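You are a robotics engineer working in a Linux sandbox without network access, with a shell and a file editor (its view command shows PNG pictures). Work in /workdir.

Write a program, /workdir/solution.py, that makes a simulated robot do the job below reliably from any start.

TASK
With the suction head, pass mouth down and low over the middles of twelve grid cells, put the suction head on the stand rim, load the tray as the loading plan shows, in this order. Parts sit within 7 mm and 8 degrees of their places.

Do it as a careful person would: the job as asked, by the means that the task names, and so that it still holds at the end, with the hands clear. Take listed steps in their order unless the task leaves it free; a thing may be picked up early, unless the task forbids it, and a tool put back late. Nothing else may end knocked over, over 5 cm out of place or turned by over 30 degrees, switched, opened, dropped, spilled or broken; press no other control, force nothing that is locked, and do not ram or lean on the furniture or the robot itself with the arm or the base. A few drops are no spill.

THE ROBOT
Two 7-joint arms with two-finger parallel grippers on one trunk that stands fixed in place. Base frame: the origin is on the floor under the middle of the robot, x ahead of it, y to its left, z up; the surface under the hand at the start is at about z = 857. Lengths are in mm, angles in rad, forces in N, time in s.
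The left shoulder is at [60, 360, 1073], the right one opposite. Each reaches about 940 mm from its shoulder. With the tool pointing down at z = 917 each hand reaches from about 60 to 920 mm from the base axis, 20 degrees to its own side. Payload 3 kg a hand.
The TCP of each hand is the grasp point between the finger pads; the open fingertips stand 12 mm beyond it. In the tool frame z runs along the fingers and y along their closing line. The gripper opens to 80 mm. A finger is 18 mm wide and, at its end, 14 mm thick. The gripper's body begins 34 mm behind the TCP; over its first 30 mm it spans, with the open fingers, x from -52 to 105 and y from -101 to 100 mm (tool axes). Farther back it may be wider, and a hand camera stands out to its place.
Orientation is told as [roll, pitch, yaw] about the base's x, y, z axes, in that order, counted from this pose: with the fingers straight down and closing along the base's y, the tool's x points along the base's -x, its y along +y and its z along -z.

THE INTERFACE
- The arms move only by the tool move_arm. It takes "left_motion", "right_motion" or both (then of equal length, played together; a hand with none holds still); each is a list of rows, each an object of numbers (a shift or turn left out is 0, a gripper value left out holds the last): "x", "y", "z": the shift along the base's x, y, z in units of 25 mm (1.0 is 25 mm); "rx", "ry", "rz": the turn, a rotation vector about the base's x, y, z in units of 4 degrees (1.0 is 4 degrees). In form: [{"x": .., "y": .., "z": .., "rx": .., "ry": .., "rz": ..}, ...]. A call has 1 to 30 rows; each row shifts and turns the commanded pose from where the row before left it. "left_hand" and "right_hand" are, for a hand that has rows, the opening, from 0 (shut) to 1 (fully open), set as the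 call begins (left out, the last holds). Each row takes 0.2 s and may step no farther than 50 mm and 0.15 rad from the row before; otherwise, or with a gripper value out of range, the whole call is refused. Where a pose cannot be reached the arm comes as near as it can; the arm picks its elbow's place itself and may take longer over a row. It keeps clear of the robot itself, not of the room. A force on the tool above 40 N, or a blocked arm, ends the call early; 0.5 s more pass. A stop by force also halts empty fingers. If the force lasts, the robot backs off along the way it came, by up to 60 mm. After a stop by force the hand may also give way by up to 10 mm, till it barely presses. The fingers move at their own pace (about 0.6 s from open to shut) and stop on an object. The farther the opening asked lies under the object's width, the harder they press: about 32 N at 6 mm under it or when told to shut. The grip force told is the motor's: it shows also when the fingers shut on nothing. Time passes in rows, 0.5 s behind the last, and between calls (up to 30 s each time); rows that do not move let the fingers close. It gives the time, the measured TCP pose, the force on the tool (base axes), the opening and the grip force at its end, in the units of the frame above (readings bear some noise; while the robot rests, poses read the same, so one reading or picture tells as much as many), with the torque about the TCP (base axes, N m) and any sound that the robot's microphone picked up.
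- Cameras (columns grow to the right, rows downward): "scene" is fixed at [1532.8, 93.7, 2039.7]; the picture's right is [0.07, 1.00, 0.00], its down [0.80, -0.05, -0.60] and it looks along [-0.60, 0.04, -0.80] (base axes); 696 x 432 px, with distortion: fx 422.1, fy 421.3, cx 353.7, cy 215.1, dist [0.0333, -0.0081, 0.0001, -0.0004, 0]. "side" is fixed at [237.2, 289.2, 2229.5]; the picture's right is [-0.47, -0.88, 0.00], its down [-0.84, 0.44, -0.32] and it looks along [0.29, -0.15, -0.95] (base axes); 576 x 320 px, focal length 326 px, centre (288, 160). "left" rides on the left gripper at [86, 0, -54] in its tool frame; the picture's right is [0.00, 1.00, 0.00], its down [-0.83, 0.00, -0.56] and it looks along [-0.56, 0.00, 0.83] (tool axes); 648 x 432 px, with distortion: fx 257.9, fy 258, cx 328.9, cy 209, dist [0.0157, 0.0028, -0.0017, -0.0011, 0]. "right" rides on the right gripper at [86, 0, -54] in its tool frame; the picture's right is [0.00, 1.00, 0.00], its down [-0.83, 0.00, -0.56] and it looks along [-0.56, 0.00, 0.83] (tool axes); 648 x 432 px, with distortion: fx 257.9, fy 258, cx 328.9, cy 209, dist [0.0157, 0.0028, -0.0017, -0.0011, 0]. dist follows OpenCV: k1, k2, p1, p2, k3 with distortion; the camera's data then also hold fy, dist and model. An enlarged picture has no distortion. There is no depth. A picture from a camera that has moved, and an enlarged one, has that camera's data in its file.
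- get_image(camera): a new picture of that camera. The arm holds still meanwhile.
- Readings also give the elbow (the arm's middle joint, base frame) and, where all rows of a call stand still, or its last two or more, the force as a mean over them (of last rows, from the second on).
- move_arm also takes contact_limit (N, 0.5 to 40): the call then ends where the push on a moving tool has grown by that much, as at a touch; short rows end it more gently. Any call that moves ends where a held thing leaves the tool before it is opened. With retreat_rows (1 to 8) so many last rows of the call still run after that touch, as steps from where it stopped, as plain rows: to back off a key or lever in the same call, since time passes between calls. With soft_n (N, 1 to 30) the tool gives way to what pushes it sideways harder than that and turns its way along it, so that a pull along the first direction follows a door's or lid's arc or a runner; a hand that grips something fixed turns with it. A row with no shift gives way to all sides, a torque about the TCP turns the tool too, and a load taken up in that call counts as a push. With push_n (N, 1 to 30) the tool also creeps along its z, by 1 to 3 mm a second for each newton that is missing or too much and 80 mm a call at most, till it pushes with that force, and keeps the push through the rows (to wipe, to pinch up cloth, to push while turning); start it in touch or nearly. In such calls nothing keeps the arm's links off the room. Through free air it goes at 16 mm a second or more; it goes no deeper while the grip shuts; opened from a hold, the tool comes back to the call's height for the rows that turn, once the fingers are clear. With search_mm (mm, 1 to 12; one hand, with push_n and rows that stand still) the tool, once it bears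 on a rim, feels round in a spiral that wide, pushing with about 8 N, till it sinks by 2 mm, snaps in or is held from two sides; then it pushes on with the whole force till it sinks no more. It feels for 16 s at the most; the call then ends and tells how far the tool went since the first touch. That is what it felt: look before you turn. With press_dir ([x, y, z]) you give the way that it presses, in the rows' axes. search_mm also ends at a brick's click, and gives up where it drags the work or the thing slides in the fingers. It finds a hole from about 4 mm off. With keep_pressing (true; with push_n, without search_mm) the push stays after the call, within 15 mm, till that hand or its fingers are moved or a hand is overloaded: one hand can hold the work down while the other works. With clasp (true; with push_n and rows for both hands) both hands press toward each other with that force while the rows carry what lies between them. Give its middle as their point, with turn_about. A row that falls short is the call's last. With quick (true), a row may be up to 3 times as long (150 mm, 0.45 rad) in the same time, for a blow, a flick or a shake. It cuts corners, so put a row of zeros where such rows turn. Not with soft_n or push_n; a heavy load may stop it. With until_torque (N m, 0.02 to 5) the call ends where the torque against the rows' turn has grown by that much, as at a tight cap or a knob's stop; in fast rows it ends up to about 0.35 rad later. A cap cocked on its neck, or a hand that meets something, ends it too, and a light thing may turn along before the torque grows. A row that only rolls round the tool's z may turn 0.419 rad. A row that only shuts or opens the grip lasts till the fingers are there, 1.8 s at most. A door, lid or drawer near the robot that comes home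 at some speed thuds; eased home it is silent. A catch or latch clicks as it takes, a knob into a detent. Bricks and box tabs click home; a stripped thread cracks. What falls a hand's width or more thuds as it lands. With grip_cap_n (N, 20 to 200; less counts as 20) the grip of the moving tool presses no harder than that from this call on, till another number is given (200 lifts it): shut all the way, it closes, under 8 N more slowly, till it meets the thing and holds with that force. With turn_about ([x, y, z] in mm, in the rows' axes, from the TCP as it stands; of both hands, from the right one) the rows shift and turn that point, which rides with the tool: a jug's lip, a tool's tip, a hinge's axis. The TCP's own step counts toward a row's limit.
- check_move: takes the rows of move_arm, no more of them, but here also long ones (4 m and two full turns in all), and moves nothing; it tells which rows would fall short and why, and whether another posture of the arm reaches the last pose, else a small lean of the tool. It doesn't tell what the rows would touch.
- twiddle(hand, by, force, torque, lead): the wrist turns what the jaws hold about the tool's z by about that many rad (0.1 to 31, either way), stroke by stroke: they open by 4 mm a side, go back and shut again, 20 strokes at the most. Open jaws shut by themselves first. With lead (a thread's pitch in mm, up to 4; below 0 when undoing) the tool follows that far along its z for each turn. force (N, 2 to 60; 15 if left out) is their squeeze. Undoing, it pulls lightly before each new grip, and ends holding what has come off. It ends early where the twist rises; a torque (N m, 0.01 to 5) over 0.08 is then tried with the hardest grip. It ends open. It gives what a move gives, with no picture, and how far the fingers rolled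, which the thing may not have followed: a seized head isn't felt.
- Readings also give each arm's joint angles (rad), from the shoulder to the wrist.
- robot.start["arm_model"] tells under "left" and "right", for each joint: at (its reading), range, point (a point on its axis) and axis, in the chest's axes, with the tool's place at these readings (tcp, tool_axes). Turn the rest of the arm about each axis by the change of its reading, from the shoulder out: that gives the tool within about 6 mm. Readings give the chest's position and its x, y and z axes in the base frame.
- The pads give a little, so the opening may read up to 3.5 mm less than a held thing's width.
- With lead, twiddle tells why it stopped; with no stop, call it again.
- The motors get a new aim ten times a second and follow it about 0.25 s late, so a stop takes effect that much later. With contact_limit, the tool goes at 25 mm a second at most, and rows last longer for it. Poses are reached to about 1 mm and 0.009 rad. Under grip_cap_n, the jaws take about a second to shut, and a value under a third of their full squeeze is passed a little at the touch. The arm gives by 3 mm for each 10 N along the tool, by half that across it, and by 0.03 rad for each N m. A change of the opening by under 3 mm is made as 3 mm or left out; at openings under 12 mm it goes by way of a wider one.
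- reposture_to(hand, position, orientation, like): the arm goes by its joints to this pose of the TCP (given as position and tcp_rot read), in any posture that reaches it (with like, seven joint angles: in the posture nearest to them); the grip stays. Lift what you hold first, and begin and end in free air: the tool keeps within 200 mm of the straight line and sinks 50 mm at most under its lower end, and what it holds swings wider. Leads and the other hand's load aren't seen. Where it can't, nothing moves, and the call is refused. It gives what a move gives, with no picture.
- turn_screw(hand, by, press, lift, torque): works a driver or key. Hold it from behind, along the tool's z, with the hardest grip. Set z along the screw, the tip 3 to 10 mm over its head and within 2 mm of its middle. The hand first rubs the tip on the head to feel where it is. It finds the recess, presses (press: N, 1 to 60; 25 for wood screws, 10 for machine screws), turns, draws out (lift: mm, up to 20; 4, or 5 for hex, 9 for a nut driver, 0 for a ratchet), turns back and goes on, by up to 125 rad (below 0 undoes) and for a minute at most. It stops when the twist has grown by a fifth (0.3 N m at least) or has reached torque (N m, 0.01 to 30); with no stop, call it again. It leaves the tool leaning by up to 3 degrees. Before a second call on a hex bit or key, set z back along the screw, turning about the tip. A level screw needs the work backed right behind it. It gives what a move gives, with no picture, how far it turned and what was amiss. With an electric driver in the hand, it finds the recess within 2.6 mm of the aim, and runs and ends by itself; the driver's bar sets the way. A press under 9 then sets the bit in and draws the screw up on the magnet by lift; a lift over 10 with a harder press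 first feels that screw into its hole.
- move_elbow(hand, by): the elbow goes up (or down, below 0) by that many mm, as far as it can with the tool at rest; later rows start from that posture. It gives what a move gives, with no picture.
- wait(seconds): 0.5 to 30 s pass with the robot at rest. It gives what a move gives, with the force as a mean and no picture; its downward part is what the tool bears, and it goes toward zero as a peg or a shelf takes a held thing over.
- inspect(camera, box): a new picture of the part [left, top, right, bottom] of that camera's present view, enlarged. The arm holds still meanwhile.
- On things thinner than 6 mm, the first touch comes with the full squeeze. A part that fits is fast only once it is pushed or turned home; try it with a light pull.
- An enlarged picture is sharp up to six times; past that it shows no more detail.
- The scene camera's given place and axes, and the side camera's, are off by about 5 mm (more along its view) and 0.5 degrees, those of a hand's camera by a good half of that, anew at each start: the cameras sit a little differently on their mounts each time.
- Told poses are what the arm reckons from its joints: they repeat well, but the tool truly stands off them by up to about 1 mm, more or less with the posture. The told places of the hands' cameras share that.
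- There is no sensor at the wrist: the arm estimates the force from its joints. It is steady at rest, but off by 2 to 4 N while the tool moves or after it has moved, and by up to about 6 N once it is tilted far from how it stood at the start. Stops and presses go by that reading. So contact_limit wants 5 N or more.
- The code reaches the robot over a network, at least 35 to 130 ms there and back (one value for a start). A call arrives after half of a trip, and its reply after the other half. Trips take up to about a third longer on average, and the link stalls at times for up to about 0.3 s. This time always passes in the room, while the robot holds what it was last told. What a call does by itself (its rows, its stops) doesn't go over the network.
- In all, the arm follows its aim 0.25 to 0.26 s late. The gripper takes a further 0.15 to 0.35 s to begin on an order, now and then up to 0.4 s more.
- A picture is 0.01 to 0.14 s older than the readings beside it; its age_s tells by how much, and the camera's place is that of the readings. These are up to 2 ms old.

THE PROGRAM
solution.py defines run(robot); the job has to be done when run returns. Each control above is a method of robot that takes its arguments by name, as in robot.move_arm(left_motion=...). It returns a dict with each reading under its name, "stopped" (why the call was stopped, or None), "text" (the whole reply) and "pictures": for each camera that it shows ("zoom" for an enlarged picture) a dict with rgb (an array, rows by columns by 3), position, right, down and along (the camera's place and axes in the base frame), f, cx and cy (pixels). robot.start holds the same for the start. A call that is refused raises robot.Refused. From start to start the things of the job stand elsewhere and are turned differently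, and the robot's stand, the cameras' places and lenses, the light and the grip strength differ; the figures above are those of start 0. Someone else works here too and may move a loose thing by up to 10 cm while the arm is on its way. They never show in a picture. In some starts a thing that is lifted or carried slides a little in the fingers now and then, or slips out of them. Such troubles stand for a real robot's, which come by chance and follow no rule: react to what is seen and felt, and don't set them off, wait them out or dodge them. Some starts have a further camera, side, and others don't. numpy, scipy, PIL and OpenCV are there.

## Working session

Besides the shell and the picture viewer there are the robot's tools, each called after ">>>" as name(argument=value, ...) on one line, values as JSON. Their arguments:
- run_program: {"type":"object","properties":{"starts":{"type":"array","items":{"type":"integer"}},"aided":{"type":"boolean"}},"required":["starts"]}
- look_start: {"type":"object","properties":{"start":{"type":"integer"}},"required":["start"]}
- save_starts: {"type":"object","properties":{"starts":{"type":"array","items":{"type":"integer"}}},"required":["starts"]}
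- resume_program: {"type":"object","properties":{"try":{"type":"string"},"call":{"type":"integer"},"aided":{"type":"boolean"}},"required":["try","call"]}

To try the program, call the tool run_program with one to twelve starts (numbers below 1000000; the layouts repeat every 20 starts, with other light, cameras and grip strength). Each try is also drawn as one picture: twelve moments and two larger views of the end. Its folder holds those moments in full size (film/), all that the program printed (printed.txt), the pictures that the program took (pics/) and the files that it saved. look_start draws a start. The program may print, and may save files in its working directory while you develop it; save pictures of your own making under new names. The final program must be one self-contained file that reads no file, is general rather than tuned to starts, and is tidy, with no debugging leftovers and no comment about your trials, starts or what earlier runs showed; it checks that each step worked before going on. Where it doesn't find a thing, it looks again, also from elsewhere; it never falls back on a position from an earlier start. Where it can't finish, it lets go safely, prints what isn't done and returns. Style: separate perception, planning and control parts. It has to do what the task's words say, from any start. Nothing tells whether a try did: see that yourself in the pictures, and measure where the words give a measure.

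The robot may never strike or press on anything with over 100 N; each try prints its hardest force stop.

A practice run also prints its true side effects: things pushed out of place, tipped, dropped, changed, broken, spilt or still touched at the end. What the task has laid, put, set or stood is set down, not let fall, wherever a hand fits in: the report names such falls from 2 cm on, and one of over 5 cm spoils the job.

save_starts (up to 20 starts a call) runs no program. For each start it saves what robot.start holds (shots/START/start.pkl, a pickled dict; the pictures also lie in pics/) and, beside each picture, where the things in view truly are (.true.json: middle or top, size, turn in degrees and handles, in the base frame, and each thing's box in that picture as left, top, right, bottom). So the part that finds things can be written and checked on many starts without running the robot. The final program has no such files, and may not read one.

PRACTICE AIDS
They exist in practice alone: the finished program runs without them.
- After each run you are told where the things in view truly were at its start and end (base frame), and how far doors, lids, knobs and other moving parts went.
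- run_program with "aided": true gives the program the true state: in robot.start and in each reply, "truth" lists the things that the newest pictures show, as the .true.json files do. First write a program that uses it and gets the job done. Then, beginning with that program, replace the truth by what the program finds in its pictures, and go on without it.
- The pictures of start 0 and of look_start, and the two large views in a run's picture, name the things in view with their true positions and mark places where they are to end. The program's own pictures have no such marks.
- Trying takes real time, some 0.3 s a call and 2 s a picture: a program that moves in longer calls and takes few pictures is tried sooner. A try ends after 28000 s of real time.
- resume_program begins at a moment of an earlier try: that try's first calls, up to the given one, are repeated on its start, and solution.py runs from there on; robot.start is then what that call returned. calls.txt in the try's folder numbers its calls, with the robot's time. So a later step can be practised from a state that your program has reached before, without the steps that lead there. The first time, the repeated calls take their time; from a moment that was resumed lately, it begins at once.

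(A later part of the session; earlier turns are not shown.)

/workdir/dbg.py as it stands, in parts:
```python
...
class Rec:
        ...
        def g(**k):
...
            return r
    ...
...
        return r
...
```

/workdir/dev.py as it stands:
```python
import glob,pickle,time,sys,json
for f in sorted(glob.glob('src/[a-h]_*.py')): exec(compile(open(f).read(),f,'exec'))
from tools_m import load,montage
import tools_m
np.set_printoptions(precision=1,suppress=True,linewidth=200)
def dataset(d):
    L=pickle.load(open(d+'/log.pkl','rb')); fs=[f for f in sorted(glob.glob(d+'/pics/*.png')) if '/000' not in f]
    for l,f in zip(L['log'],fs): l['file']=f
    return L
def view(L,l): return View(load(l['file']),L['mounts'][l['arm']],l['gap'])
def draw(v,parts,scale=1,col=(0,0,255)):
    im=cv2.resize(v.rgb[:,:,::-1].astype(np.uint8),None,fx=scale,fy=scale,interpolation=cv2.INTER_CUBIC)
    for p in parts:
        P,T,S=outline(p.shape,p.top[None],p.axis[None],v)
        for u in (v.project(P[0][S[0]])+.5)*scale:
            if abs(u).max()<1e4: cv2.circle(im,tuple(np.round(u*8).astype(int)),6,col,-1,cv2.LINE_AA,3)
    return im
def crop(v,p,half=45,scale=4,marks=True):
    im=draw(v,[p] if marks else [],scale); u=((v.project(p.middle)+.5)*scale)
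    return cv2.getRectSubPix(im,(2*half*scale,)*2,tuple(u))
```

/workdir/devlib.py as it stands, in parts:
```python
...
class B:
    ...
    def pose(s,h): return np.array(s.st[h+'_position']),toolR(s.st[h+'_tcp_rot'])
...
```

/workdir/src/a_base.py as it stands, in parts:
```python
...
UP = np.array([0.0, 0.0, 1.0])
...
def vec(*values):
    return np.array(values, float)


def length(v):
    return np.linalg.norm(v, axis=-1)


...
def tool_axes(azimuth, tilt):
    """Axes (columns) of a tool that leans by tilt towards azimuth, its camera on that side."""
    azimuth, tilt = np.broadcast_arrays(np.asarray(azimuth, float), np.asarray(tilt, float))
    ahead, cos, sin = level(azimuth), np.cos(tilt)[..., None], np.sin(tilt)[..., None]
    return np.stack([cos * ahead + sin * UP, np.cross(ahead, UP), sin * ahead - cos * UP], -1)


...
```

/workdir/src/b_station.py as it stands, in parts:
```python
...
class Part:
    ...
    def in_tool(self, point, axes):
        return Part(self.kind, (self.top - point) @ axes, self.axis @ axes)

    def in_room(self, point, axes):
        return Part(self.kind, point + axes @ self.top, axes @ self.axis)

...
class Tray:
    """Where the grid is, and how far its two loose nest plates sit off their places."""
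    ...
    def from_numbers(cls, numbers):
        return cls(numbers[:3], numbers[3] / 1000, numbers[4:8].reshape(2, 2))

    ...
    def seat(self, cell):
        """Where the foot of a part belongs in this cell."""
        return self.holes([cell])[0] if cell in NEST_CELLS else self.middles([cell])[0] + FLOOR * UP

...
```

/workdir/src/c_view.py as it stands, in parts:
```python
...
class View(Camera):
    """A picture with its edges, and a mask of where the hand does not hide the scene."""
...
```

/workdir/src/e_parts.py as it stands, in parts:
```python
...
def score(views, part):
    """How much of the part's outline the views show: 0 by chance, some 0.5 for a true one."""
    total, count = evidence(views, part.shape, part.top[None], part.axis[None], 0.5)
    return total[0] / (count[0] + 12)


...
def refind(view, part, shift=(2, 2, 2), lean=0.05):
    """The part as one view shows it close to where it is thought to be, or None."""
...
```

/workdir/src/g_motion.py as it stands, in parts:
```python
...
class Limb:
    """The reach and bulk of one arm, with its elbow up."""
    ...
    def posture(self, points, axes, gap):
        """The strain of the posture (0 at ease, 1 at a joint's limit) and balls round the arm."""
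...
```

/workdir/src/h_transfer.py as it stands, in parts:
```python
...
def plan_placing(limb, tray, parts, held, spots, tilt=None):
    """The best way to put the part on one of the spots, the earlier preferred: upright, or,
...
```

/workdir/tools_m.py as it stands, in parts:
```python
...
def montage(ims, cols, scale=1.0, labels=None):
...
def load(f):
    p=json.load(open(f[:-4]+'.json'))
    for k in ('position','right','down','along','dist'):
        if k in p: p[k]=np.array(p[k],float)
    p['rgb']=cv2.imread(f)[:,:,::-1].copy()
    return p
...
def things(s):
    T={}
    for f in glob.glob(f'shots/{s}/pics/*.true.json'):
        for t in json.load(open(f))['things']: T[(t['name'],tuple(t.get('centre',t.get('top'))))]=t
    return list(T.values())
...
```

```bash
# =============================================================================
# Control: handling parts
# =============================================================================

class Handler(Lookout):
    HOVER, TOUCH, CARRY_STEP = 75.0, 8.0, 30.0

    def rise(self, arm, by):
        arm.go(arm.pose.shifted(by * UP), self.CARRY_STEP)

    def pick(self, arm, part, grip):
        """Takes the part and lifts it clear."""
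        offset = grip.pose.point - part.top

        def aim(height):
            return np.r_[part.top + offset + height * UP, grip.pose.tilt, grip.pose.azimuth]

        self.travel(arm, grip.pose.shifted(self.HOVER * UP))
        arm.open_to(grip.opening)
        try:
            self.review(arm, part)
            arm.follow([aim(40), aim(0)], contact_limit=self.TOUCH)
            self.review(arm, part)
            if 1.2 < length(aim(0)[:3] - arm.pose.point) < 8:
                arm.follow([aim(0)], contact_limit=self.TOUCH)
            if length(aim(0)[:3] - arm.pose.point) > 4:
                raise Astray(part)
            arm.shut()
            if abs(arm.gap - part.shape.grip_width + 0.5) > 3.5:
                arm.open_to(grip.opening)
                raise Astray(part)
        except Astray:
            self.rise(arm, grip.pose.point[2] + self.HOVER - arm.pose.point[2])
            raise
        if part.axis @ arm.axes @ grip.held.axis < 0:
            part.move_to(Part(part.kind, part.foot, -part.axis))
        arm.held = squeezed(part.in_tool(arm.pose.point, arm.axes))
        way = part.axis if part.bottom < self.tray.centre[2] - 10 and part.lean < 0.9 else UP
        height = carry_height(arm.tray, [], part.middle[None], part.shape.radius)[0]
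        arm.go(arm.pose.shifted(way / way[2] * max(height - part.bottom, 10)), 15)
        self.check_hold(arm)

    def check_hold(self, arm):
        """Measures how the held part sits in the fingers; gives the view with the part masked."""
        view = arm.look()
        guess = arm.held.in_room(arm.pose.point, arm.axes)
        fit = refind(view, guess, (1.5, 1.5, 3)) or refind(view, guess, (4, 4, 6), 0.2) or guess
        arm.held = fit.in_tool(arm.pose.point, arm.axes)
        view.hide_part(fit)
        return view

    def check_tray(self, arm, view, part=None):
        others = self.others(part)
        inmates = [other for other in others if inside(arm.tray.local(other.middle), GRID_AREA)]
        for other in inmates:
            view.hide_part(other)
        filled = [cell for cell in NEST_CELLS if any(length(other.foot - arm.tray.seat(cell)) < 35 for other in inmates)]
        tray, share = measure_tray([view], arm.tray, filled)
        if share > 0.35:
            arm.tray = self.tray = tray

    def carry(self, arm, part, goal):
        arm.run_path(plan_carry(arm.limb, arm.tray, self.others(part), arm.held, arm.pose, goal), self.CARRY_STEP)

    def over(self, arm, spot, azimuth, tilt=None):
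        """The pose that rests the held part, upright unless a tilt is given, on the spot."""
        tilt = hold_of(arm.held) if tilt is None else tilt
        return Pose(holding(arm.held, spot, azimuth, tilt), azimuth, tilt)

    def lower(self, arm, pose):
        """Comes over the pose, then goes straight down to it or till something is touched."""
        arm.go(replace(pose, point=at_height(pose.point, max(arm.pose.point[2], pose.point[2]))), 15)
        return arm.go(pose, contact_limit=self.TOUCH)

    def release(self, arm, part, spot):
        """Lets the part go where it rests, backs off and sees how it stands."""
        resting = arm.held.in_room(arm.pose.point, arm.axes)
        part.move_to(Part(part.kind, spot + part.shape.height * UP, UP) if resting.lean < 0.3 else resting)
        arm.open_to(release_gap(part))
        arm.go(arm.pose.shifted(20 * UP), 10)
        inward = unit((arm.limb.shoulder - arm.pose.point) * vec(1, 1, 0))
        arm.go(arm.pose.shifted(45 * UP + 12 * inward), self.CARRY_STEP)
        fit = refind(arm.look(), part)
        if fit is None:
            raise Astray(part)
        part.move_to(fit)

    def set_down(self, arm, part, placing):
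        tilt = None if abs(placing.pose.tilt - hold_of(arm.held)) < 0.01 else placing.pose.tilt
        self.carry(arm, part, placing.pose)
        self.check_hold(arm)
        self.lower(arm, self.over(arm, placing.spot - 4 * UP, placing.pose.azimuth, tilt))
        self.release(arm, part, placing.spot)

    def insert(self, arm, part, cell, azimuth):
        """Stands the held part in a cell, as deep as the fingers can follow it."""
        short = -50 * level(azimuth)
        for _ in range(4):
            self.carry(arm, part, self.over(arm, arm.tray.seat(cell) + short, azimuth))
            self.check_tray(arm, self.check_hold(arm), part)
            pose = self.over(arm, arm.tray.seat(cell), azimuth)
            self.lower(arm, replace(pose, point=at_height(pose.point, max(pose.point[2], arm.tray.centre[2] + 16.5))))
            self.check_hold(arm)
            inside_cell = arm.held.in_room(arm.pose.point, arm.axes)
            off = inside_cell.foot - arm.tray.seat(cell)
            if length(off[:2]) < 4 and off[2] < 6.5 and inside_cell.lean < 0.1:
                self.release(arm, part, arm.tray.seat(cell))
                return
            self.rise(arm, arm.tray.centre[2] + 26 - inside_cell.bottom)
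        raise Trouble(f"the {part.kind} does not go into its cell")

    def grip_for(self, part, cost_of_use):
        """The arm and the grip that serve a use best, or None."""
        choices = [(arm, best_grip(grips(arm.limb, self.tray, self.others(part), part), lambda grip: cost_of_use(arm, grip)))
                   for arm in self.arms if length(part.top - arm.limb.shoulder) < 970]
        return min((choice for choice in choices if choice[1]), key=lambda choice: choice[1].cost, default=None)

    def spare_placing(self, arm, part, held, tilt=None):
        others = self.others(part)
        return plan_placing(arm.limb, self.tray, others, held, spare_spots(self.tray, others), tilt)

    def put_aside(self, arm, part):
        """Sets the held part down on the bare bench, upright if the hold allows it."""
        placing = self.spare_placing(arm, part, arm.held)
        if placing.cost >= BLOCKED:
            placing = self.spare_placing(arm, part, arm.held, arm.pose.tilt)
        self.set_down(arm, part, placing)

    def fetch(self, part, cost_of_use):
        """Gets the part into a hand and a hold fit for a use, if need be by way of the bench."""
        for _ in range(4):
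            choice = (self.grip_for(part, lambda arm, grip: cost_of_use(arm, grip.held))
                      or self.grip_for(part, lambda arm, grip: self.spare_placing(arm, part, grip.held).cost)
                      or self.grip_for(part, lambda arm, grip: self.spare_placing(arm, part, grip.held, grip.pose.tilt).cost))
            if choice is None:
                break
            arm, grip = choice
            self.pick(arm, part, grip)
            if cost_of_use(arm, arm.held) < BLOCKED:
                return arm
            self.put_aside(arm, part)
        raise Trouble(f"no hand gets a good grip on the {part.kind}")

    def let_go(self, part):
        """Leaves no hand holding the part."""
        for arm in self.arms:
            if arm.held:
                try:
                    self.put_aside(arm, part)
                except Trouble:
                    if arm.held:
                        arm.go(arm.pose.shifted(-130 * UP), contact_limit=self.TOUCH)
                        arm.open_to(FULL_GAP)


# =============================================================================
# Control: the job
# =============================================================================

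class Job(Handler):
    def __init__(self, robot):
        super().__init__(robot)
        self.plan = {}
        self.swept = False
        self.head_rests = False
        self.loaded = {}

    def survey(self):
        left, right = self.arms
        self.find_tray()
        self.calibrate(left)
        self.plan = self.read_plan()
        kinds = list(self.plan.values())
        self.search([kind for kind in kinds if SHAPES[kind] is BLANK], BLANK_AREA)
        self.calibrate(right)
        self.search([kind for kind in kinds if SHAPES[kind] is BUSH], BUSH_AREA)
        self.search(["suction head"], HEAD_AREA)

    def attempt(self, step, part):
        """Does a step with a part. Where a part goes astray or slips out, looks for it."""
        try:
            step(part)
        except Dropped as slip:
            print(slip)
            part.move_to(slip.part)
            self.rise(slip.arm, 70)
            self.forget(part)
        except Astray as astray:
            print(astray)
            self.forget(astray.part)
        except Trouble as trouble:
            print(trouble)
            self.let_go(part)

    def forget(self, part):
        self.loaded = {cell: other for cell, other in self.loaded.items() if other is not part}
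        self.relocate(part)

    def sweep_and_rest(self, head):
        def rest(arm, held):
            return plan_placing(arm.limb, self.tray, self.others(head), held, rim_spots(self.tray, self.others(head)))

        if self.swept:
            arm = self.fetch(head, lambda arm, held: rest(arm, held).cost)
        else:
            arm = self.fetch(head, lambda arm, held: sweep_cost(arm.limb, self.tray, self.others(head), held))
            self.sweep(arm, head)
        self.set_down(arm, head, rest(arm, arm.held))
        on_rim = any(inside(arm.tray.local(head.foot), area, 25) for area in RIM_AREAS)
        self.head_rests = on_rim and head.lean < 0.12

    def sweep(self, arm, head):
        stops = plan_sweep(arm.limb, arm.tray, self.others(head), arm.held)
        passed = 0
        for k, (cell, azimuth) in enumerate(stops):
            pose = self.over(arm, arm.tray.middles([cell])[0] + SWEEP_HEIGHT * UP, azimuth)
            if k == 0:
                self.carry(arm, head, pose)
            arm.go(pose, 20)
            self.check_tray(arm, self.check_hold(arm), head)
            mouth = arm.held.in_room(arm.pose.point, arm.axes)
            off = mouth.foot - arm.tray.middles([cell])[0]
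            passed += length(off[:2]) < 6 and off[2] < SWEEP_HEIGHT + 4 and mouth.lean < 0.15
        self.swept = passed >= SWEEP_COUNT
        if not self.swept:
            raise Trouble(f"the head passed well over only {passed} cells")

    def seated(self, arm, part, cell):
        off = part.top - arm.tray.seat(cell) - part.shape.height * UP
        return length(off[:2]) < 4.5 and abs(off[2]) < 5.5

    def load_cell(self, part, cell):
        def placing(arm, held):
            return plan_placing(arm.limb, arm.tray, self.others(part), held, arm.tray.seat(cell)[None])

        arm = self.fetch(part, lambda arm, held: placing(arm, held).cost if 0.1 < hold_of(held) < 0.92 else BLOCKED)
        self.insert(arm, part, cell, placing(arm, arm.held).pose.azimuth)
        if self.seated(arm, part, cell):
            self.loaded[cell] = part

    def next_move(self, tries):
        """The cell to fill next and the part for it; strays in the tray come first."""
        moves = [(not inside(self.tray.local(part.middle), WELL_AREA), tries[cell], -cell[0] - cell[1] / 4,
                  length(part.top - self.tray.seat(cell)) + 200 * tries[part], cell, part)
                 for cell, kind in self.plan.items() if cell not in self.loaded and tries[cell] < 6
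                 for part in self.parts if part.kind == kind and part not in self.loaded.values()]
        return min(moves, key=lambda move: move[:4])[4:] if moves else None

    def work(self):
        self.survey()
        for _ in range(8):
            heads = [part for part in self.parts if part.shape is HEAD]
            if heads and not self.head_rests:
                self.attempt(self.sweep_and_rest, heads[0])
        if not self.head_rests:
            return
        tries = Counter()
        while move := self.next_move(tries):
            cell, part = move
            tries.update(move)
            self.attempt(lambda part: self.load_cell(part, cell), part)

    def undone(self):
        steps = [] if self.swept else [f"passing the suction head over {SWEEP_COUNT} cells"]
        steps += [] if self.head_rests else ["putting the suction head on the rim"]
        steps += [] if self.plan else ["loading the tray"]
        return steps + [f"{kind} in row {row + 1}, column {column + 1}"
                        for (row, column), kind in self.plan.items() if (row, column) not in self.loaded]


def run(robot):
    job = Job(robot)
    try:
        job.work()
    except (Trouble, robot.Refused) as trouble:
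        print(f"stopped: {trouble}")
    for arm in job.arms:
        job.park(arm)
    print("not done: " + "; ".join(job.undone()) if job.undone() else "done")
E
python - <<'E'
s=open('/workdir/src/d_tray.py').read()
s=s.replace('''    if min(pads, bars, holes) < 0.5:
        raise Trouble("the fingers and the tray do not fit the pictures")
    return numbers[:6], Tray.from_numbers(numbers[6:14])''','''    return (numbers[:6], Tray.from_numbers(numbers[6:14])) if min(pads, bars, holes) > 0.5 else None''')
open('/workdir/src/d_tray.py','w').write(s)
s=open('/workdir/src/i_arm.py').read()
s=s.replace('''    """The held thing has left the fingers."""
''','''    """The held part has left the fingers; part tells where it last was."""

    def __init__(self, arm, part):
        super().__init__(f"the {part.kind} slipped out")
        self.arm, self.part = arm, part
''')
s=s.replace('''            raise Dropped(f"the {self.held.kind} slipped out")
''','''            lost, self.held = self.held, None
            raise Dropped(self, lost.in_room(self.pose.point, self.axes))
''')
open('/workdir/src/i_arm.py','w').write(s)
E
cat > dbg.py <<'E'


# ---------------------------------------------------------------- development trace
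import pickle, time
np.set_printoptions(precision=1, suppress=True, linewidth=220)
LOG, VIEWS = [], []
def say(*a):
    LOG.append(' '.join(str(x) for x in a))
_run = run
class Rec:
    def __init__(s, robot):
        s.r = robot; s.start = robot.start; s.Refused = robot.Refused; s.n = 0; s.truth = None; s.t = 0
    def __getattr__(s, name):
        f = getattr(s.r, name)
        def g(**k):
            r = f(**k); s.n += 1; s.last = r
            if name in ('get_image', 'inspect'): s.truth = r.get('truth')
            else: s.t = r.get('time_s', s.t)
            if r.get('stopped'): say(f'  #{s.n} STOP', str(r['stopped'])[:60])
            for line in str(r.get('text', '')).split('\n'):
                if name == 'move_arm' and ('reach' in line or 'short' in line or ('sound' in line.lower())): say(f'  #{s.n} TEXT', line[:140])
            return r
        return g
def err(part):
    T = RB.truth
    if not T: return ''
    T = [t for t in (T['things'] if isinstance(T, dict) else T) if 'centre' in t]
    t = min(T, key=lambda t: length(np.array(t['centre']) - part.middle))
    return f"err{part.middle - t['centre']} true tilt {t.get('tilt')}"
def desc(p): return f'{p.kind[:5]} top{p.top} lean {np.degrees(p.lean):.0f}'
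def wrap(cls, name, before=None, after=None):
    f = getattr(cls, name) if isinstance(cls, type) else cls[name]
    def g(*a, **k):
        if before: before(*a, **k)
        r = f(*a, **k)
        if after: after(r, *a, **k)
        return r
    if isinstance(cls, type): setattr(cls, name, g)
    else: cls[name] = g
def _view(v, arm, picture):
    VIEWS.append(dict(n=RB.n, arm=arm.name, gap=arm.gap, mount=arm.mount.copy(), tray=arm.tray and arm.tray.numbers, held=arm.held and (arm.held.kind, arm.held.top, arm.held.axis),
                      parts=[(p.kind, p.top, p.axis) for p in JOB[0].parts], truth=RB.truth, q=arm.reading[arm.name + '_joint angles'], elbow=arm.reading[arm.name + '_elbow']))
JOB = []
wrap(Lookout, '__init__', lambda s, r: JOB.append(s))
wrap(Arm, 'view_of', None, _view)
wrap(Lookout, 'calibrate', None, lambda r, s, arm: say(f'#{RB.n} cal {arm.name} {arm.mount} tray {arm.tray.numbers}'))
wrap(Lookout, 'read_plan', None, lambda r, s: say('plan', ' '.join(f'{c[0]}{c[1]}{k[:2]}' for c, k in r.items())))
wrap(globals(), 'find_parts', None, lambda r, views, kind, tray, area, lean, known: say(f'#{RB.n} find {kind} {np.round(area)} lean {lean:.2f}:', '; '.join(f'{desc(p)} s{score(views, p):.2f}' for p in r)))
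wrap(Handler, 'pick', lambda s, arm, part, grip: say(f'#{RB.n} t{RB.t:.0f} PICK {arm.name} {desc(part)} tilt {grip.pose.tilt:.2f} swing {arm.limb.swing(grip.pose):.1f} hold {hold_of(grip.held):.2f} cost {grip.cost:.1f}'))
wrap(globals(), 'refind', None, lambda r, view, part, *a: r is None and say(f'  #{RB.n} refind failed {desc(part)} s{score([view], part):.2f}'))
wrap(Lookout, 'review', None, lambda r, s, arm, part: say(f'  #{RB.n} review {desc(part)} {err(part)}'))
def _hold(v, s, arm):
    p = arm.held.in_room(arm.pose.point, arm.axes); v2 = v.clear; v.mask_hand(); sc = score([v], p); v.clear = v2
    say(f'  #{RB.n} hold {hold_of(arm.held):.2f} side {np.degrees(arm.held.axis[1]):.1f} top{arm.held.top} s{sc:.2f} gap {arm.gap:.1f} foot{arm.tray.local(p.foot)} lean {np.degrees(p.lean):.0f} q3 {arm.reading[arm.name + "_joint angles"][2]:.1f} {err(p)}')
wrap(Handler, 'check_hold', None, _hold)
wrap(globals(), 'measure_tray', None, lambda r, views, tray, filled=None, **k: filled is not None and say(f'      tray change {r[0].numbers - tray.numbers} share {r[1]:.2f}'))
wrap(Handler, 'insert', lambda s, arm, part, cell, az: say(f'  #{RB.n} INSERT {cell} seat{arm.tray.local(arm.tray.seat(cell))}'))
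wrap(Handler, 'set_down', lambda s, arm, part, pl: say(f'  #{RB.n} SET at {pl.spot} tilt {pl.pose.tilt:.2f}'))
wrap(Handler, 'release', None, lambda r, s, arm, part, spot: say(f'  #{RB.n} released off{part.top - spot - part.shape.height * UP} lean {np.degrees(part.lean):.0f} {err(part)}'))
_print = print
def print(*a):
    say(f'#{RB.n} !!', *a); _print(f'#{RB.n}', *a)
def run(robot):
    global RB
    RB = Rec(robot); t0 = time.process_time()
    try:
        _run(RB)
    except Exception:
        import traceback; print(traceback.format_exc()[-900:])
    finally:
        say(f'end t{RB.t:.0f} calls {RB.n} cpu {time.process_time() - t0:.0f}')
        open('log.txt', 'w').write('\n'.join(LOG)); pickle.dump(VIEWS, open('views.pkl', 'wb'))
E
cat > build.sh <<'E'
#!/bin/bash
# ./build.sh [final]
cd /workdir; out=""; for f in src/*.py; do cat $f | sed -e :a -e '/^\n*$/{$d;N;ba' -e '}'; echo; echo; done | sed -e :a -e '/^\n*$/{$d;N;ba' -e '}' > solution.py
[ "$1" = final ] || cat dbg.py >> solution.py
python -c "import ast;ast.parse(open('solution.py').read())"; wc -l solution.py
E
chmod +x build.sh; ./build.sh
cat > t17.py <<'E'
exec(open('dev.py').read())
L=Limb(1,vec(60,360,1073)); R=Limb(-1,vec(60,-360,1073))
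for s in (0,1,3,4,18):
    T=tools_m.things(s); gy=tools_m.gridy(s); tray=Tray(vec(802,gy,840),0,np.zeros((2,2)))
    parts=[Part({'machined bush':'bush'}.get(t['name'],t['name']),vec(*t['centre'])+(29 if 'bush' in t['name'] else 30 if 'blank' in t['name'] else 27.5)*UP,UP) for t in T if t['name'] in SHAPES or 'bush' in t['name'] and 'centre' in t]
    parts=[p for p in parts if p.kind in SHAPES]
    head=[p for p in parts if p.shape is HEAD]
    if s==4: head=[Part('suction head',vec(793.3,9.3,864.5),unit(vec(2.8,59.4,-8.3)))]; parts=[p for p in parts if p.shape is not HEAD]+head
    t=time.time()
    for limb in (L,R):
      for h in head:
        o=[p for p in parts if p is not h]
        g=best_grip(grips(limb,tray,o,h),lambda g:sweep_cost(limb,tray,o,g.held))
        print(s,gy,limb.side,g and (round(g.cost,1),round(g.pose.tilt,2),round(hold_of(g.held),2),len(plan_sweep(limb,tray,o,g.held)),tray.local(plan_placing(limb,tray,o,g.held,rim_spots(tray,o)).spot)),round(time.time()-t,1))
    for kind,cell in (('bush',(4,3)),('bush',(3,2)),('aluminium blank',(2,3))):
        p=[p for p in parts if p.kind==kind][0]; o=[q for q in parts if q is not p]; t=time.time()
        for limb in (L,R):
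            g=best_grip(grips(limb,tray,o,p),lambda g:plan_placing(limb,tray,o,g.held,tray.seat(cell)[None]).cost if .1<hold_of(g.held)<.92 else BLOCKED)
            if g:
                pl=plan_placing(limb,tray,o,g.held,tray.seat(cell)[None]); path=plan_carry(limb,tray,o,g.held,g.pose.shifted(24*UP),pl.pose)
                print('   ',kind,cell,limb.side,round(g.cost,1),round(hold_of(g.held),2),round(limb.swing(g.pose),1),len(path),round(time.time()-t,1))
E
python t17.py
```

```text
1751 solution.py
0 102.0 1 (np.float64(4.4), np.float64(0.85), np.float64(0.85), 21, array([   8., -273.,   20.])) 1.9
0 102.0 -1 (np.float64(0.3), np.float64(0.6), np.float64(0.6), 14, array([  48., -273.,   20.])) 2.6
    bush (3, 2) -1 1.9 0.7 0.6 80 0.7
    aluminium blank (2, 3) 1 0.1 0.5 0.0 47 0.4
1 2.0 1 None 0.1
1 2.0 -1 (np.float64(0.0), np.float64(0.5), np.float64(0.5), 16, array([  48., -273.,   20.])) 0.4
    bush (4, 3) -1 2.1 0.55 2.0 73 0.6
    bush (3, 2) -1 0.9 0.5 2.0 69 0.5
    aluminium blank (2, 3) 1 4.1 0.9 1.3 68 0.5
3 51.0 1 (np.float64(7.2), np.float64(1.0), np.float64(1.0), 20, array([ -12., -273.,   20.])) 0.9
3 51.0 -1 (np.float64(0.0), np.float64(0.5), np.float64(0.5), 15, array([  48., -273.,   20.])) 1.2
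    bush (4, 3) -1 3.0 0.6 1.8 72 0.7
    bush (3, 2) -1 1.2 0.5 1.8 69 0.5
    aluminium blank (2, 3) 1 0.3 0.5 0.0 65 0.5
4 151.0 1 (np.float64(9.9), np.float64(-0.5), np.float64(1.21), 19, array([ -32., -273.,   20.])) 1.0
4 151.0 -1 None 1.0
    bush (4, 3) 1 2.7 0.7 0.0 81 0.5
    bush (3, 2) 1 1.2 0.75 0.0 74 0.4
    bush (3, 2) -1 3.7 0.7 2.5 75 0.8
    aluminium blank (2, 3) 1 0.9 0.5 1.0 69 0.5
18 -198.0 1 None 0.1
18 -198.0 -1 (np.float64(0.0), np.float64(0.5), np.float64(0.5), 20, array([  48., -273.,   20.])) 0.4
    bush (4, 3) -1 0.3 0.5 0.0 104 0.8
    bush (3, 2) -1 0.3 0.5 0.0 100 0.6
    aluminium blank (2, 3) -1 0.0 0.5 0.0 56 0.6
```

```bash
cd /workdir; cat > t18.py <<'E'
exec(open('dev.py').read())
L=Limb(1,vec(60,360,1073)); R=Limb(-1,vec(60,-360,1073))
for gy in (101,102,104):
  tray=Tray(vec(802,gy,840),0,np.zeros((2,2)))
  for limb in (L,R):
    o=[]
    for h in np.arange(.6,1.06,.05):
        lead=max(12*np.sin(h)-9*np.cos(h),0); ax=tool_axes(0,h); held=Part('bush',vec(lead,0,1),UP).in_tool(np.zeros(3),ax)
        pl=plan_placing(limb,tray,[],held,tray.seat((4,3))[None]); o.append(f'{h:.2f}:{pl.cost:.1f}/{limb.posture(pl.pose.point+4*UP,pl.pose.axes,30)[0]:.2f}')
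    print(gy,limb.side,*o)
for s in (1,):
    T=tools_m.things(s); print([(t['name'][:3],t['centre']) for t in T if 'centre' in t])
E
python t18.py
```

```text
101 1 0.60:10000.0/1.29 0.65:10000.0/1.21 0.70:10000.0/1.14 0.75:1.9/0.99 0.80:1.7/0.94 0.85:1.6/0.90 0.90:1.5/0.87 0.95:1.4/0.85 1.00:10000.0/0.97 1.05:10000.0/0.99
101 -1 0.60:10000.0/1.34 0.65:10000.0/1.27 0.70:10000.0/1.20 0.75:10000.0/1.14 0.80:1.9/0.99 0.85:1.8/0.95 0.90:1.7/0.92 0.95:1.6/0.91 1.00:10000.0/1.03 1.05:10000.0/1.05
102 1 0.60:10000.0/1.28 0.65:10000.0/1.21 0.70:10000.0/1.14 0.75:1.9/0.98 0.80:1.7/0.93 0.85:1.6/0.89 0.90:1.5/0.86 0.95:1.4/0.85 1.00:10000.0/0.97 1.05:10000.0/0.98
102 -1 0.60:10000.0/1.35 0.65:10000.0/1.28 0.70:10000.0/1.20 0.75:10000.0/1.14 0.80:2.0/1.00 0.85:1.8/0.96 0.90:1.7/0.93 0.95:1.6/0.92 1.00:10000.0/1.03 1.05:10000.0/1.05
104 1 0.60:10000.0/1.27 0.65:10000.0/1.19 0.70:10000.0/1.12 0.75:1.9/0.97 0.80:1.7/0.92 0.85:1.5/0.88 0.90:1.4/0.85 0.95:1.4/0.83 1.00:10000.0/0.95 1.05:10000.0/0.97
104 -1 0.60:10000.0/1.37 0.65:10000.0/1.29 0.70:10000.0/1.22 0.75:10000.0/1.16 0.80:10000.0/1.11 0.85:1.9/0.97 0.90:1.7/0.94 0.95:1.7/0.93 1.00:10000.0/1.05 1.05:10000.0/1.07
[('suc', [783.0, -246.0, 890.0]), ('ste', [802.0, 2.0, 817.0]), ('alu', [755.0, 576.0, 900.0]), ('alu', [529.0, 492.0, 903.0]), ('alu', [858.0, 472.0, 900.0]), ('alu', [742.0, 362.0, 900.0]), ('alu', [800.0, 465.0, 900.0]), ('alu', [819.0, 401.0, 900.0]), ('bra', [690.0, 557.0, 900.0]), ('bra', [516.0, 583.0, 900.0]), ('mac', [424.0, -606.0, 899.0]), ('mac', [484.0, -621.0, 899.0]), ('mac', [746.0, -636.0, 899.0]), ('ven', [783.0, -246.0, 922.0]), ('squ', [515.0, 385.0, 871.0])]
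```

>>> run_program(starts=[1], aided=true)

```text
start 1: the program ran to its end; ended at 526 s after 218 calls; force stops 0; side effects: none; picture: runs/014_start1/film.png
truly, at the start (base frame, mm): suction head middle [783.0, -246.0, 890.0], turned 8.0 degrees; steel cell grid middle [802.0, 2.0, 817.0], turned -90.0 degrees; stand rim top [850.0, -272.0, 860.0], turned -90.0 degrees; aluminium blank middle [755.0, 576.0, 900.0], turned 71.0 degrees; aluminium blank middle [529.0, 492.0, 903.0], turned 73.0 degrees; aluminium blank middle [858.0, 472.0, 900.0], turned -105.0 degrees; aluminium blank middle [742.0, 362.0, 900.0], turned -64.0 degrees; aluminium blank middle [800.0, 465.0, 900.0], turned 83.0 degrees; aluminium blank middle [819.0, 401.0, 900.0], turned 57.0 degrees; brass blank middle [690.0, 557.0, 900.0], turned -108.0 degrees; brass blank middle [516.0, 583.0, 900.0], turned -121.0 degrees; machined bush middle [424.0, -606.0, 899.0], turned -111.0 degrees; machined bush middle [484.0, -621.0, 899.0], turned -71.0 degrees; machined bush middle [746.0, -636.0, 899.0], turned -158.0 degrees; vent button middle [783.0, -246.0, 922.0], slid to -0.0 (shut 0.0, open 3.0); square cover plate middle [515.0, 385.0, 871.0], turned -88.0 degrees
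truly, at the end (base frame, mm): suction head middle [852.0, -274.0, 890.0], turned 5.0 degrees; steel cell grid middle [802.0, 2.0, 817.0], turned -90.0 degrees; stand rim top [850.0, -272.0, 860.0], turned -90.0 degrees; aluminium blank middle [755.0, 576.0, 900.0], turned 71.0 degrees; aluminium blank middle [529.0, 492.0, 903.0], turned 73.0 degrees; aluminium blank middle [858.0, 472.0, 900.0], turned -105.0 degrees; aluminium blank middle [771.0, -96.0, 825.0], turned -97.0 degrees; aluminium blank middle [800.0, 465.0, 900.0], turned 83.0 degrees; aluminium blank middle [772.0, -31.0, 825.0], turned -55.0 degrees; brass blank middle [690.0, 557.0, 900.0], turned -108.0 degrees; brass blank middle [516.0, 583.0, 900.0], turned -121.0 degrees; machined bush middle [834.0, -31.0, 824.0], turned 44.0 degrees; machined bush middle [833.0, -96.0, 824.0], turned -20.0 degrees; machined bush middle [746.0, -636.0, 899.0], turned -158.0 degrees; square cover plate middle [497.0, 483.0, 871.0], turned -80.0 degrees; square cover plate middle [524.0, -490.0, 871.0], turned -94.0 degrees
truly, parts that move: vent button slides from 0 (shut) to 3 (open) mm: -0 at the start, -0 to -0 on the way, -0 at the end; sliding carrier plate slides from 0 (shut) to 240 (open) mm: 0 at the start, 0 to 0 on the way, 0 at the end; gauge carriage slides from 0 (shut) to 85 (open) mm: 0 at the start, 0 to 0 on the way, 0 at the end; gauge power key slides from 0 (shut) to 2 (open) mm: -0 at the start, -0 to -0 on the way, -0 at the end; gauge plunger slides from 0 (shut) to 25 (open) mm: -0 at the start, -0 to -0 on the way, -0 at the end; abrasive disc turns from 0 (shut) to 360 (open) degrees: 0 at the start, 0 to 0 on the way, 0 at the end; press lever turns from 0 (shut) to 70 (open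) degrees: -0 at the start, -0 to -0 on the way, -0 at the end
#100 no hand gets a good grip on the bush
#179 the aluminium blank is not where it was
#216 stopped: no clear way for the hand
#218 not done: brass blank in row 1, column 2; aluminium blank in row 1, column 3; aluminium blank in row 1, column 4; brass blank in row 2, column 2; aluminium blank in row 2, column 3; aluminium blank in row 2, column 4; bush in row 5, column 4
```

```bash
cd /workdir; cut -c1-230 runs/014_start1/log.txt
```

```text
#7 cal left [-3.6 -1.4  3.   0.8  2.2 -0.1] tray [802.4   0.3 839.9   1.8   0.2   1.4  -0.8   1.3]
plan 01br 02al 03al 11br 12al 13al 22al 23al 32bu 33bu 43bu
#24 find brass blank [-440.  130.  290.  700.] lean 0.00: brass top[515.3 583.2 929. ] lean 0 s0.62; alumi top[529.1 492.3 931.9] lean 0 s0.57; brass top[689.4 556.9 929. ] lean 1 s0.58; alumi top[858.2 473.  929.2] lean 1 s0.57; 
#31 cal right [-0.8  1.3 -6.6 -3.9 -3.7  4.4] tray [803.7  -1.6 840.7   0.2   0.3   1.3  -0.5   1.3]
#43 find bush [-540.   10. -820. -540.] lean 0.00: ringe top[ 601.6 -723.4  929.1] lean 1 s0.53; bush top[ 425.1 -607.3  926. ] lean 0 s0.52; bush top[ 485.6 -622.1  926.2] lean 0 s0.51; bush top[ 747.1 -636.7  926.3] lean 0 s0.44
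#51 find suction head [-270.  130. -330. -110.] lean 0.00: sucti top[ 784.7 -247.4  919.1] lean 0 s0.59
#51 t142 PICK right sucti top[ 784.7 -247.4  919.1] lean 0 tilt 0.50 swing 0.0 hold 0.50 cost 0.1
  #54 review sucti top[ 785.3 -247.3  919. ] lean 1 err[ 2.  -1.5 -1. ] true tilt 0
  #56 review sucti top[ 784.9 -247.1  918.8] lean 1 err[ 1.6 -1.3 -1.2] true tilt 0
  #59 hold 0.51 side -0.1 top[ 1.  -0.  -2.6] s0.61 gap 55.5 foot[ -20.  -245.9   30.8] lean 1 q3 0.3 err[ 1.2 -0.4 -1.5] true tilt 0
  #62 hold 0.48 side -0.2 top[ 1.5 -0.2 -3.2] s0.54 gap 55.5 foot[-162.3  -96.5    9.8] lean 2 q3 0.2 err[ 2.4 -0.3 -0.6] true tilt 1
      tray change [ 0.  -0.1 -0.8  0.3  0.  -0.1 -1.9  0.3] share 0.83
  #64 hold 0.48 side -0.4 top[ 1.5 -0.2 -3.3] s0.58 gap 55.5 foot[-165.1  -32.9    8.5] lean 0 q3 0.4 err[ 1.7 -0.6 -0.7] true tilt 1
      tray change [-0.1  0.1 -0.   0.1 -0.   0.   0.   0.1] share 0.90
  #66 hold 0.51 side -0.2 top[ 1.1 -0.1 -2.6] s0.64 gap 55.5 foot[-166.2   31.8    7.3] lean 2 q3 0.4 err[ 1.1 -1.3 -1.9] true tilt 1
      tray change [ 0.   0.3 -0.  -0.3  0.  -0.   0.1 -0.1] share 0.81
  #68 hold 0.51 side -0.8 top[ 1.  -0.2 -2.6] s0.62 gap 55.5 foot[-164.4   96.2    7.7] lean 1 q3 0.4 err[ 1.9 -1.8 -1.5] true tilt 1
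      tray change [ 0.3 -0.1  0.2 -0.9 -0.3  2.   0.   0. ] share 0.95
  #70 hold 0.51 side -0.7 top[ 1.1 -0.1 -2.6] s0.57 gap 55.5 foot[-98.3  96.4   8.7] lean 1 q3 0.4 err[ 1.4 -1.7 -1.2] true tilt 1
      tray change [-0.2  0.4  0.3  0.9  0.1  0.1  1.1  1.3] share 0.90
  #72 hold 0.51 side -0.1 top[ 1.1 -0.  -2.6] s0.54 gap 55.5 foot[-99.3  32.9   8.3] lean 0 q3 0.4 err[ 1.5 -0.8 -1.3] true tilt 1
      tray change [ 0.2 -0.5 -0.6  0.3  0.3 -1.9  0.8 -1.5] share 0.79
  #74 hold 0.48 side -1.4 top[ 1.5 -0.1 -3.2] s0.46 gap 55.5 foot[-96.6 -33.7   8.4] lean 2 q3 0.3 err[ 2.2 -0.9 -0.9] true tilt 1
      tray change [-0.1 -0.2 -0.  -0.3  0.  -0.   0.1  0. ] share 0.81
  #76 hold 0.48 side -0.3 top[ 1.5 -0.2 -3.3] s0.50 gap 55.5 foot[-99.4 -95.    8.7] lean 0 q3 0.3 err[ 2.1 -0.7 -0.5] true tilt 0
      tray change [-0.1 -0.   0.2  0.  -0.1 -0.1 -0.1 -0.1] share 0.87
  #78 hold 0.50 side 0.8 top[ 1.1  0.1 -2.8] s0.55 gap 55.5 foot[-34.8 -96.2   7.4] lean 2 q3 0.4 err[ 0.9 -1.1 -1.7] true tilt 1
      tray change [-0.1  0.2  0.1  0.4  0.1  0.2 -0.1  0. ] share 0.88
  #80 hold 0.49 side 1.0 top[ 1.6 -0.2 -3.2] s0.47 gap 55.5 foot[-32.1 -32.1   8.8] lean 1 q3 0.4 err[ 1.4 -0.1 -1.1] true tilt 1
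      tray change [ 0.2 -0.3 -0.3 -1.   0.8  0.6  0.2  0. ] share 0.86
  #82 hold 0.51 side -0.2 top[ 1.4 -0.  -3. ] s0.56 gap 55.5 foot[-33.6  30.7   8.3] lean 1 q3 0.4 err[ 1.8 -0.8 -1. ] true tilt 0
      tray change [-0.   0.4 -0.1  0.3  0.  -0.3 -0.  -0.1] share 0.83
  #84 hold 0.50 side -0.8 top[ 1.2 -0.2 -2.8] s0.55 gap 55.5 foot[-32.3  96.6   7.9] lean 1 q3 0.4 err[ 1.  -1.7 -1.5] true tilt 1
      tray change [-0.   0.2  0.4 -0.4  0.4  0.2 -0.1  1.9] share 0.83
  #86 hold 0.50 side -0.1 top[ 1.2 -0.  -2.7] s0.57 gap 55.5 foot[32.8 33.3  8.6] lean 0 q3 0.4 err[ 1.7 -1.1 -1.4] true tilt 1
      tray change [ 0.2 -0.3 -0.3  0.5 -0.2  0.4  0.1 -2. ] share 0.79
  #88 hold 0.47 side -0.5 top[ 1.7 -0.2 -3.4] s0.46 gap 55.5 foot[ 34.9 -32.7   8.3] lean 2 q3 0.4 err[ 2.1 -0.9 -1. ] true tilt 1
      tray change [-0.1 -0.2 -0.1  0.3  0.4  0.1  0.1  0. ] share 0.88
  #90 hold 0.48 side -0.3 top[ 1.5 -0.2 -3.3] s0.58 gap 55.5 foot[ 32.1 -96.4   8.6] lean 0 q3 0.4 err[ 2.  -1.  -0.8] true tilt 1
      tray change [-0.  -0.2  0.2  0.2  0.2  0.  -0.1  0.1] share 0.86
  #92 hold 0.48 side -0.4 top[ 1.7 -0.3 -3.3] s0.55 gap 55.5 foot[ 99.1 -95.7   8. ] lean 0 q3 0.4 err[ 1.9 -0.4 -0.2] true tilt 1
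      tray change [ 0.4  0.3  0.4 -0.1  0.1 -0.2 -0.1 -0. ] share 0.85
  #92 SET at [ 852.4 -274.6  860.3] tilt 0.48
  #94 hold 0.51 side -0.3 top[ 1.1 -0.1 -2.5] s0.60 gap 55.5 foot[  46.5 -273.3   30.6] lean 2 q3 0.3 err[ 0.9 -0.6 -1.2] true tilt 1
  #100 released off[ 1.2  0.4 -1. ] lean 0 err[ 1.7 -0.3 -0.7] true tilt 0
#100 !! no hand gets a good grip on the bush
#100 t236 PICK right bush top[ 485.6 -622.1  926.2] lean 0 tilt 0.40 swing -0.0 hold 0.40 cost 0.6
  #103 review bush top[ 485.9 -622.1  927.4] lean 6 err[-0.1  0.9 -0.5] true tilt 0
  #105 review bush top[ 486.1 -622.   927. ] lean 1 err[ 1.9 -0.9 -1. ] true tilt 0
  #108 hold 0.42 side 0.3 top[ 0.3 -0.  -0.6] s0.51 gap 25.3 foot[-319.5 -620.1   54.5] lean 1 q3 0.3 err[ 1.5 -1.1 -0.3] true tilt 0
  #108 INSERT (3, 3) seat[ 30.8 -95.6 -45. ]
  #110 hold 0.42 side -0.1 top[ 0.6 -0.1 -0.9] s0.49 gap 25.3 foot[ -16.4 -111.7   19.3] lean 1 q3 0.4 err[ 2.2 -1.1 -0.4] true tilt 1
      tray change [-0.5 -0.1 -0.4 -0.3 -1.4 -0.5  0.1  0.1] share 0.83
  #113 hold 0.41 side 0.2 top[-0.3 -0.  -0.2] s0.46 gap 25.3 foot[ 30.8 -94.  -41.5] lean 1 q3 0.4 err[ 1.5 -0.9 -0.7] true tilt 1
  #117 released off[0.9 0.1 2.6] lean 1 err[ 1.9 -1.   2.5] true tilt 0
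#117 t271 PICK right bush top[ 425.1 -607.3  926. ] lean 0 tilt 0.50 swing 1.5 hold 0.50 cost 1.0
  #121 review bush top[ 425.1 -608.1  927.3] lean 1 err[ 1.  -1.8 -0.7] true tilt 0
  #123 review bush top[ 424.8 -607.3  927. ] lean 1 err[ 1.1 -1.1 -1. ] true tilt 0
  #126 hold 0.52 side -0.3 top[ 1.1 -0.1 -1.5] s0.47 gap 25.3 foot[-378.9 -605.4   55.3] lean 1 q3 0.5 err[ 0.9 -0.6 -0.9] true tilt 0
  #126 INSERT (3, 2) seat[ 30.9 -30.5 -45. ]
  #129 hold 0.51 side -0.5 top[ 0.2 -0.1 -0.8] s0.41 gap 25.3 foot[-10.7 -58.9   9.7] lean 0 q3 0.9 err[ 2.  -0.5 -1.5] true tilt 1
      tray change [ 0.1 -0.1 -0.5  0.4 -0.6  0.5  0.1  0. ] share 0.83
  #132 hold 0.52 side -0.6 top[ 1.4 -0.2 -1.7] s0.48 gap 25.3 foot[ 30.5 -30.2 -38.8] lean 1 q3 0.9 err[ 1.6 -0.7  0.6] true tilt 1
  #136 released off[1.1 1.  2.6] lean 0 err[ 1.9 -0.1  1.9] true tilt 0
#136 t312 PICK left alumi top[742.6 362.5 929. ] lean 1 tilt 0.50 swing 0.0 hold 0.49 cost 0.2
  #142 review alumi top[742.2 362.9 927.8] lean 0 err[ 0.2  0.8 -2.2] true tilt 0
  #144 review alumi top[742.4 362.8 929. ] lean 0 err[ 0.3  0.8 -1. ] true tilt 0
  #147 hold 0.50 side -0.0 top[ 1.5  0.1 -2.8] s0.51 gap 34.3 foot[-59.2 362.   54.2] lean 0 q3 -0.2 err[ 0.5  1.4 -0.9] true tilt 0
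  #147 INSERT (2, 3) seat[-31.1 -95.5 -45. ]
  #149 hold 0.51 side 0.1 top[ 1.4  0.  -2.7] s0.50 gap 34.3 foot[-73.  -68.5  10.8] lean 0 q3 -0.1 err[ 0.5  0.7 -1.3] true tilt 0
      tray change [-0.1  0.3 -0.3  0.  -0.  -0.   0.6  0.2] share 0.90
  #152 hold 0.50 side -0.1 top[ 1.8  0.  -3. ] s0.52 gap 34.3 foot[-30.9 -96.2 -40.3] lean 0 q3 -0.0 err[ 0.6  0.4 -0.7] true tilt 0
  #156 released off[-0.2 -0.2 -3.1] lean 5 err[-2.   2.5 -3.4] true tilt 0
#156 t357 PICK left alumi top[819.9 401.9 929.3] lean 0 tilt 0.50 swing 1.1 hold 0.50 cost 0.9
  #159 review alumi top[819.4 400.8 924.3] lean 11 err[-3.  -5.  -5.1] true tilt 0
  #161 review alumi top[819.7 401.9 929.2] lean 0 err[ 0.7  0.8 -0.8] true tilt 0
  #165 hold 0.51 side -0.5 top[ 1.7 -0.  -2.2] s0.47 gap 34.3 foot[ 18.9 400.8  54.6] lean 1 q3 -0.8 err[ 0.3  0.7 -0.8] true tilt 0
  #165 INSERT (2, 2) seat[-31.1 -30.5 -45. ]
  #168 hold 0.51 side -0.3 top[ 1.8  0.  -2.3] s0.58 gap 34.3 foot[-66.1   5.1  11. ] lean 1 q3 0.4 err[ 0.1  0.8 -1.5] true tilt 1
      tray change [ 0.3  0.  -0.2 -0.  -0.1 -0.1  0.  -0. ] share 0.94
  #171 hold 0.50 side -0.3 top[ 2.   0.1 -2.5] s0.48 gap 34.3 foot[-30.8 -30.5 -40.3] lean 0 q3 0.4 err[ 0.9  0.2 -1. ] true tilt 0
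  #175 released off[-0.   0.7 -2.8] lean 5 err[-1.1  4.4 -3.3] true tilt 0
#175 t396 PICK left alumi top[800.2 465.6 929.2] lean 0 tilt 0.50 swing 0.0 hold 0.50 cost 0.4
  #178 refind failed alumi top[911.6 518.4 932. ] lean 19 s0.10
#179 !! the aluminium blank is not where it was
#188 find aluminium blank [ -7. 243. 387. 637.] lean 0.00: 
#188 find aluminium blank [ -7. 243. 387. 637.] lean 1.57: 
#188 find aluminium blank [ -7. 243. 387. 637.] lean 0.45: 
#188 find aluminium blank [ -7. 243. 387. 637.] lean 0.95: 
#196 find aluminium blank [-117.  330.  277.  747.] lean 0.00: 
#196 find aluminium blank [-117.  330.  277.  747.] lean 1.57: 
#196 find aluminium blank [-117.  330.  277.  747.] lean 0.45: 
#196 find aluminium blank [-117.  330.  277.  747.] lean 0.95: 
#216 !! stopped: no clear way for the hand
#218 !! not done: brass blank in row 1, column 2; aluminium blank in row 1, column 3; aluminium blank in row 1, column 4; brass blank in row 2, column 2; aluminium blank in row 2, column 3; aluminium blank in row 2, column 4; bush
end t526 calls 218 cpu 250
```

```bash
cd /workdir; cat >> dev.py <<'E'
class Run:
    def __init__(s,d):
        s.d=glob.glob('runs/'+d+'*')[0] if not d.startswith('runs') else d; s.V={v['n']:v for v in pickle.load(open(s.d+'/views.pkl','rb'))}
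    def file(s,n): return glob.glob(f'{s.d}/pics/{n:03d}_*.png')[0]
    def view(s,n):
        r=s.V[n]; return View(load(s.file(n)),r['mount'],r['gap'],None if r['tray'] is None else Tray.from_numbers(r['tray']))
    def parts(s,n): return [Part(*p) for p in s.V[n]['parts']]
    def near(s,n,p): return min(s.parts(n),key=lambda q:length(q.top-vec(*p)))
    def held(s,n):
        v=s.view(n); return Part(*s.V[n]['held']).in_room(v.tool_point,v.tool_axes)
E
python - <<'E'
exec(open('dev.py').read())
R=Run('014'); ims=[]
for n,p in ((159,(819,401,929)),(161,(819,401,929)),(156,(771,-96,855)),(103,(486,-622,927)),(117,(833,-96,855)),(178,(911,518,932))):
    v=R.view(n); g=R.near(n,p); f=refind(v,g) or g; print(n,g.top,f.top,np.degrees(f.lean),score([v],f),score([v],g))
    ims.append(crop(v,f,60,4))
ims.append(draw(R.view(41),R.parts(45))); ims.append(draw(R.view(43),R.parts(45)))
cv2.imwrite('v/a.png',montage(ims[:6],3,1)); cv2.imwrite('v/b.png',montage(ims[6:],2,1))
E
```

```text
159 [819.9 401.9 929.3] [819.9 401.9 929.3] 0.07715699717949137 0.0 0.0Traceback (most recent call last):
  File "<stdin>", line 4, in <module>
  File "<string>", line 26, in view
  File "<string>", line 24, in file
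IndexError: list index out of range
```

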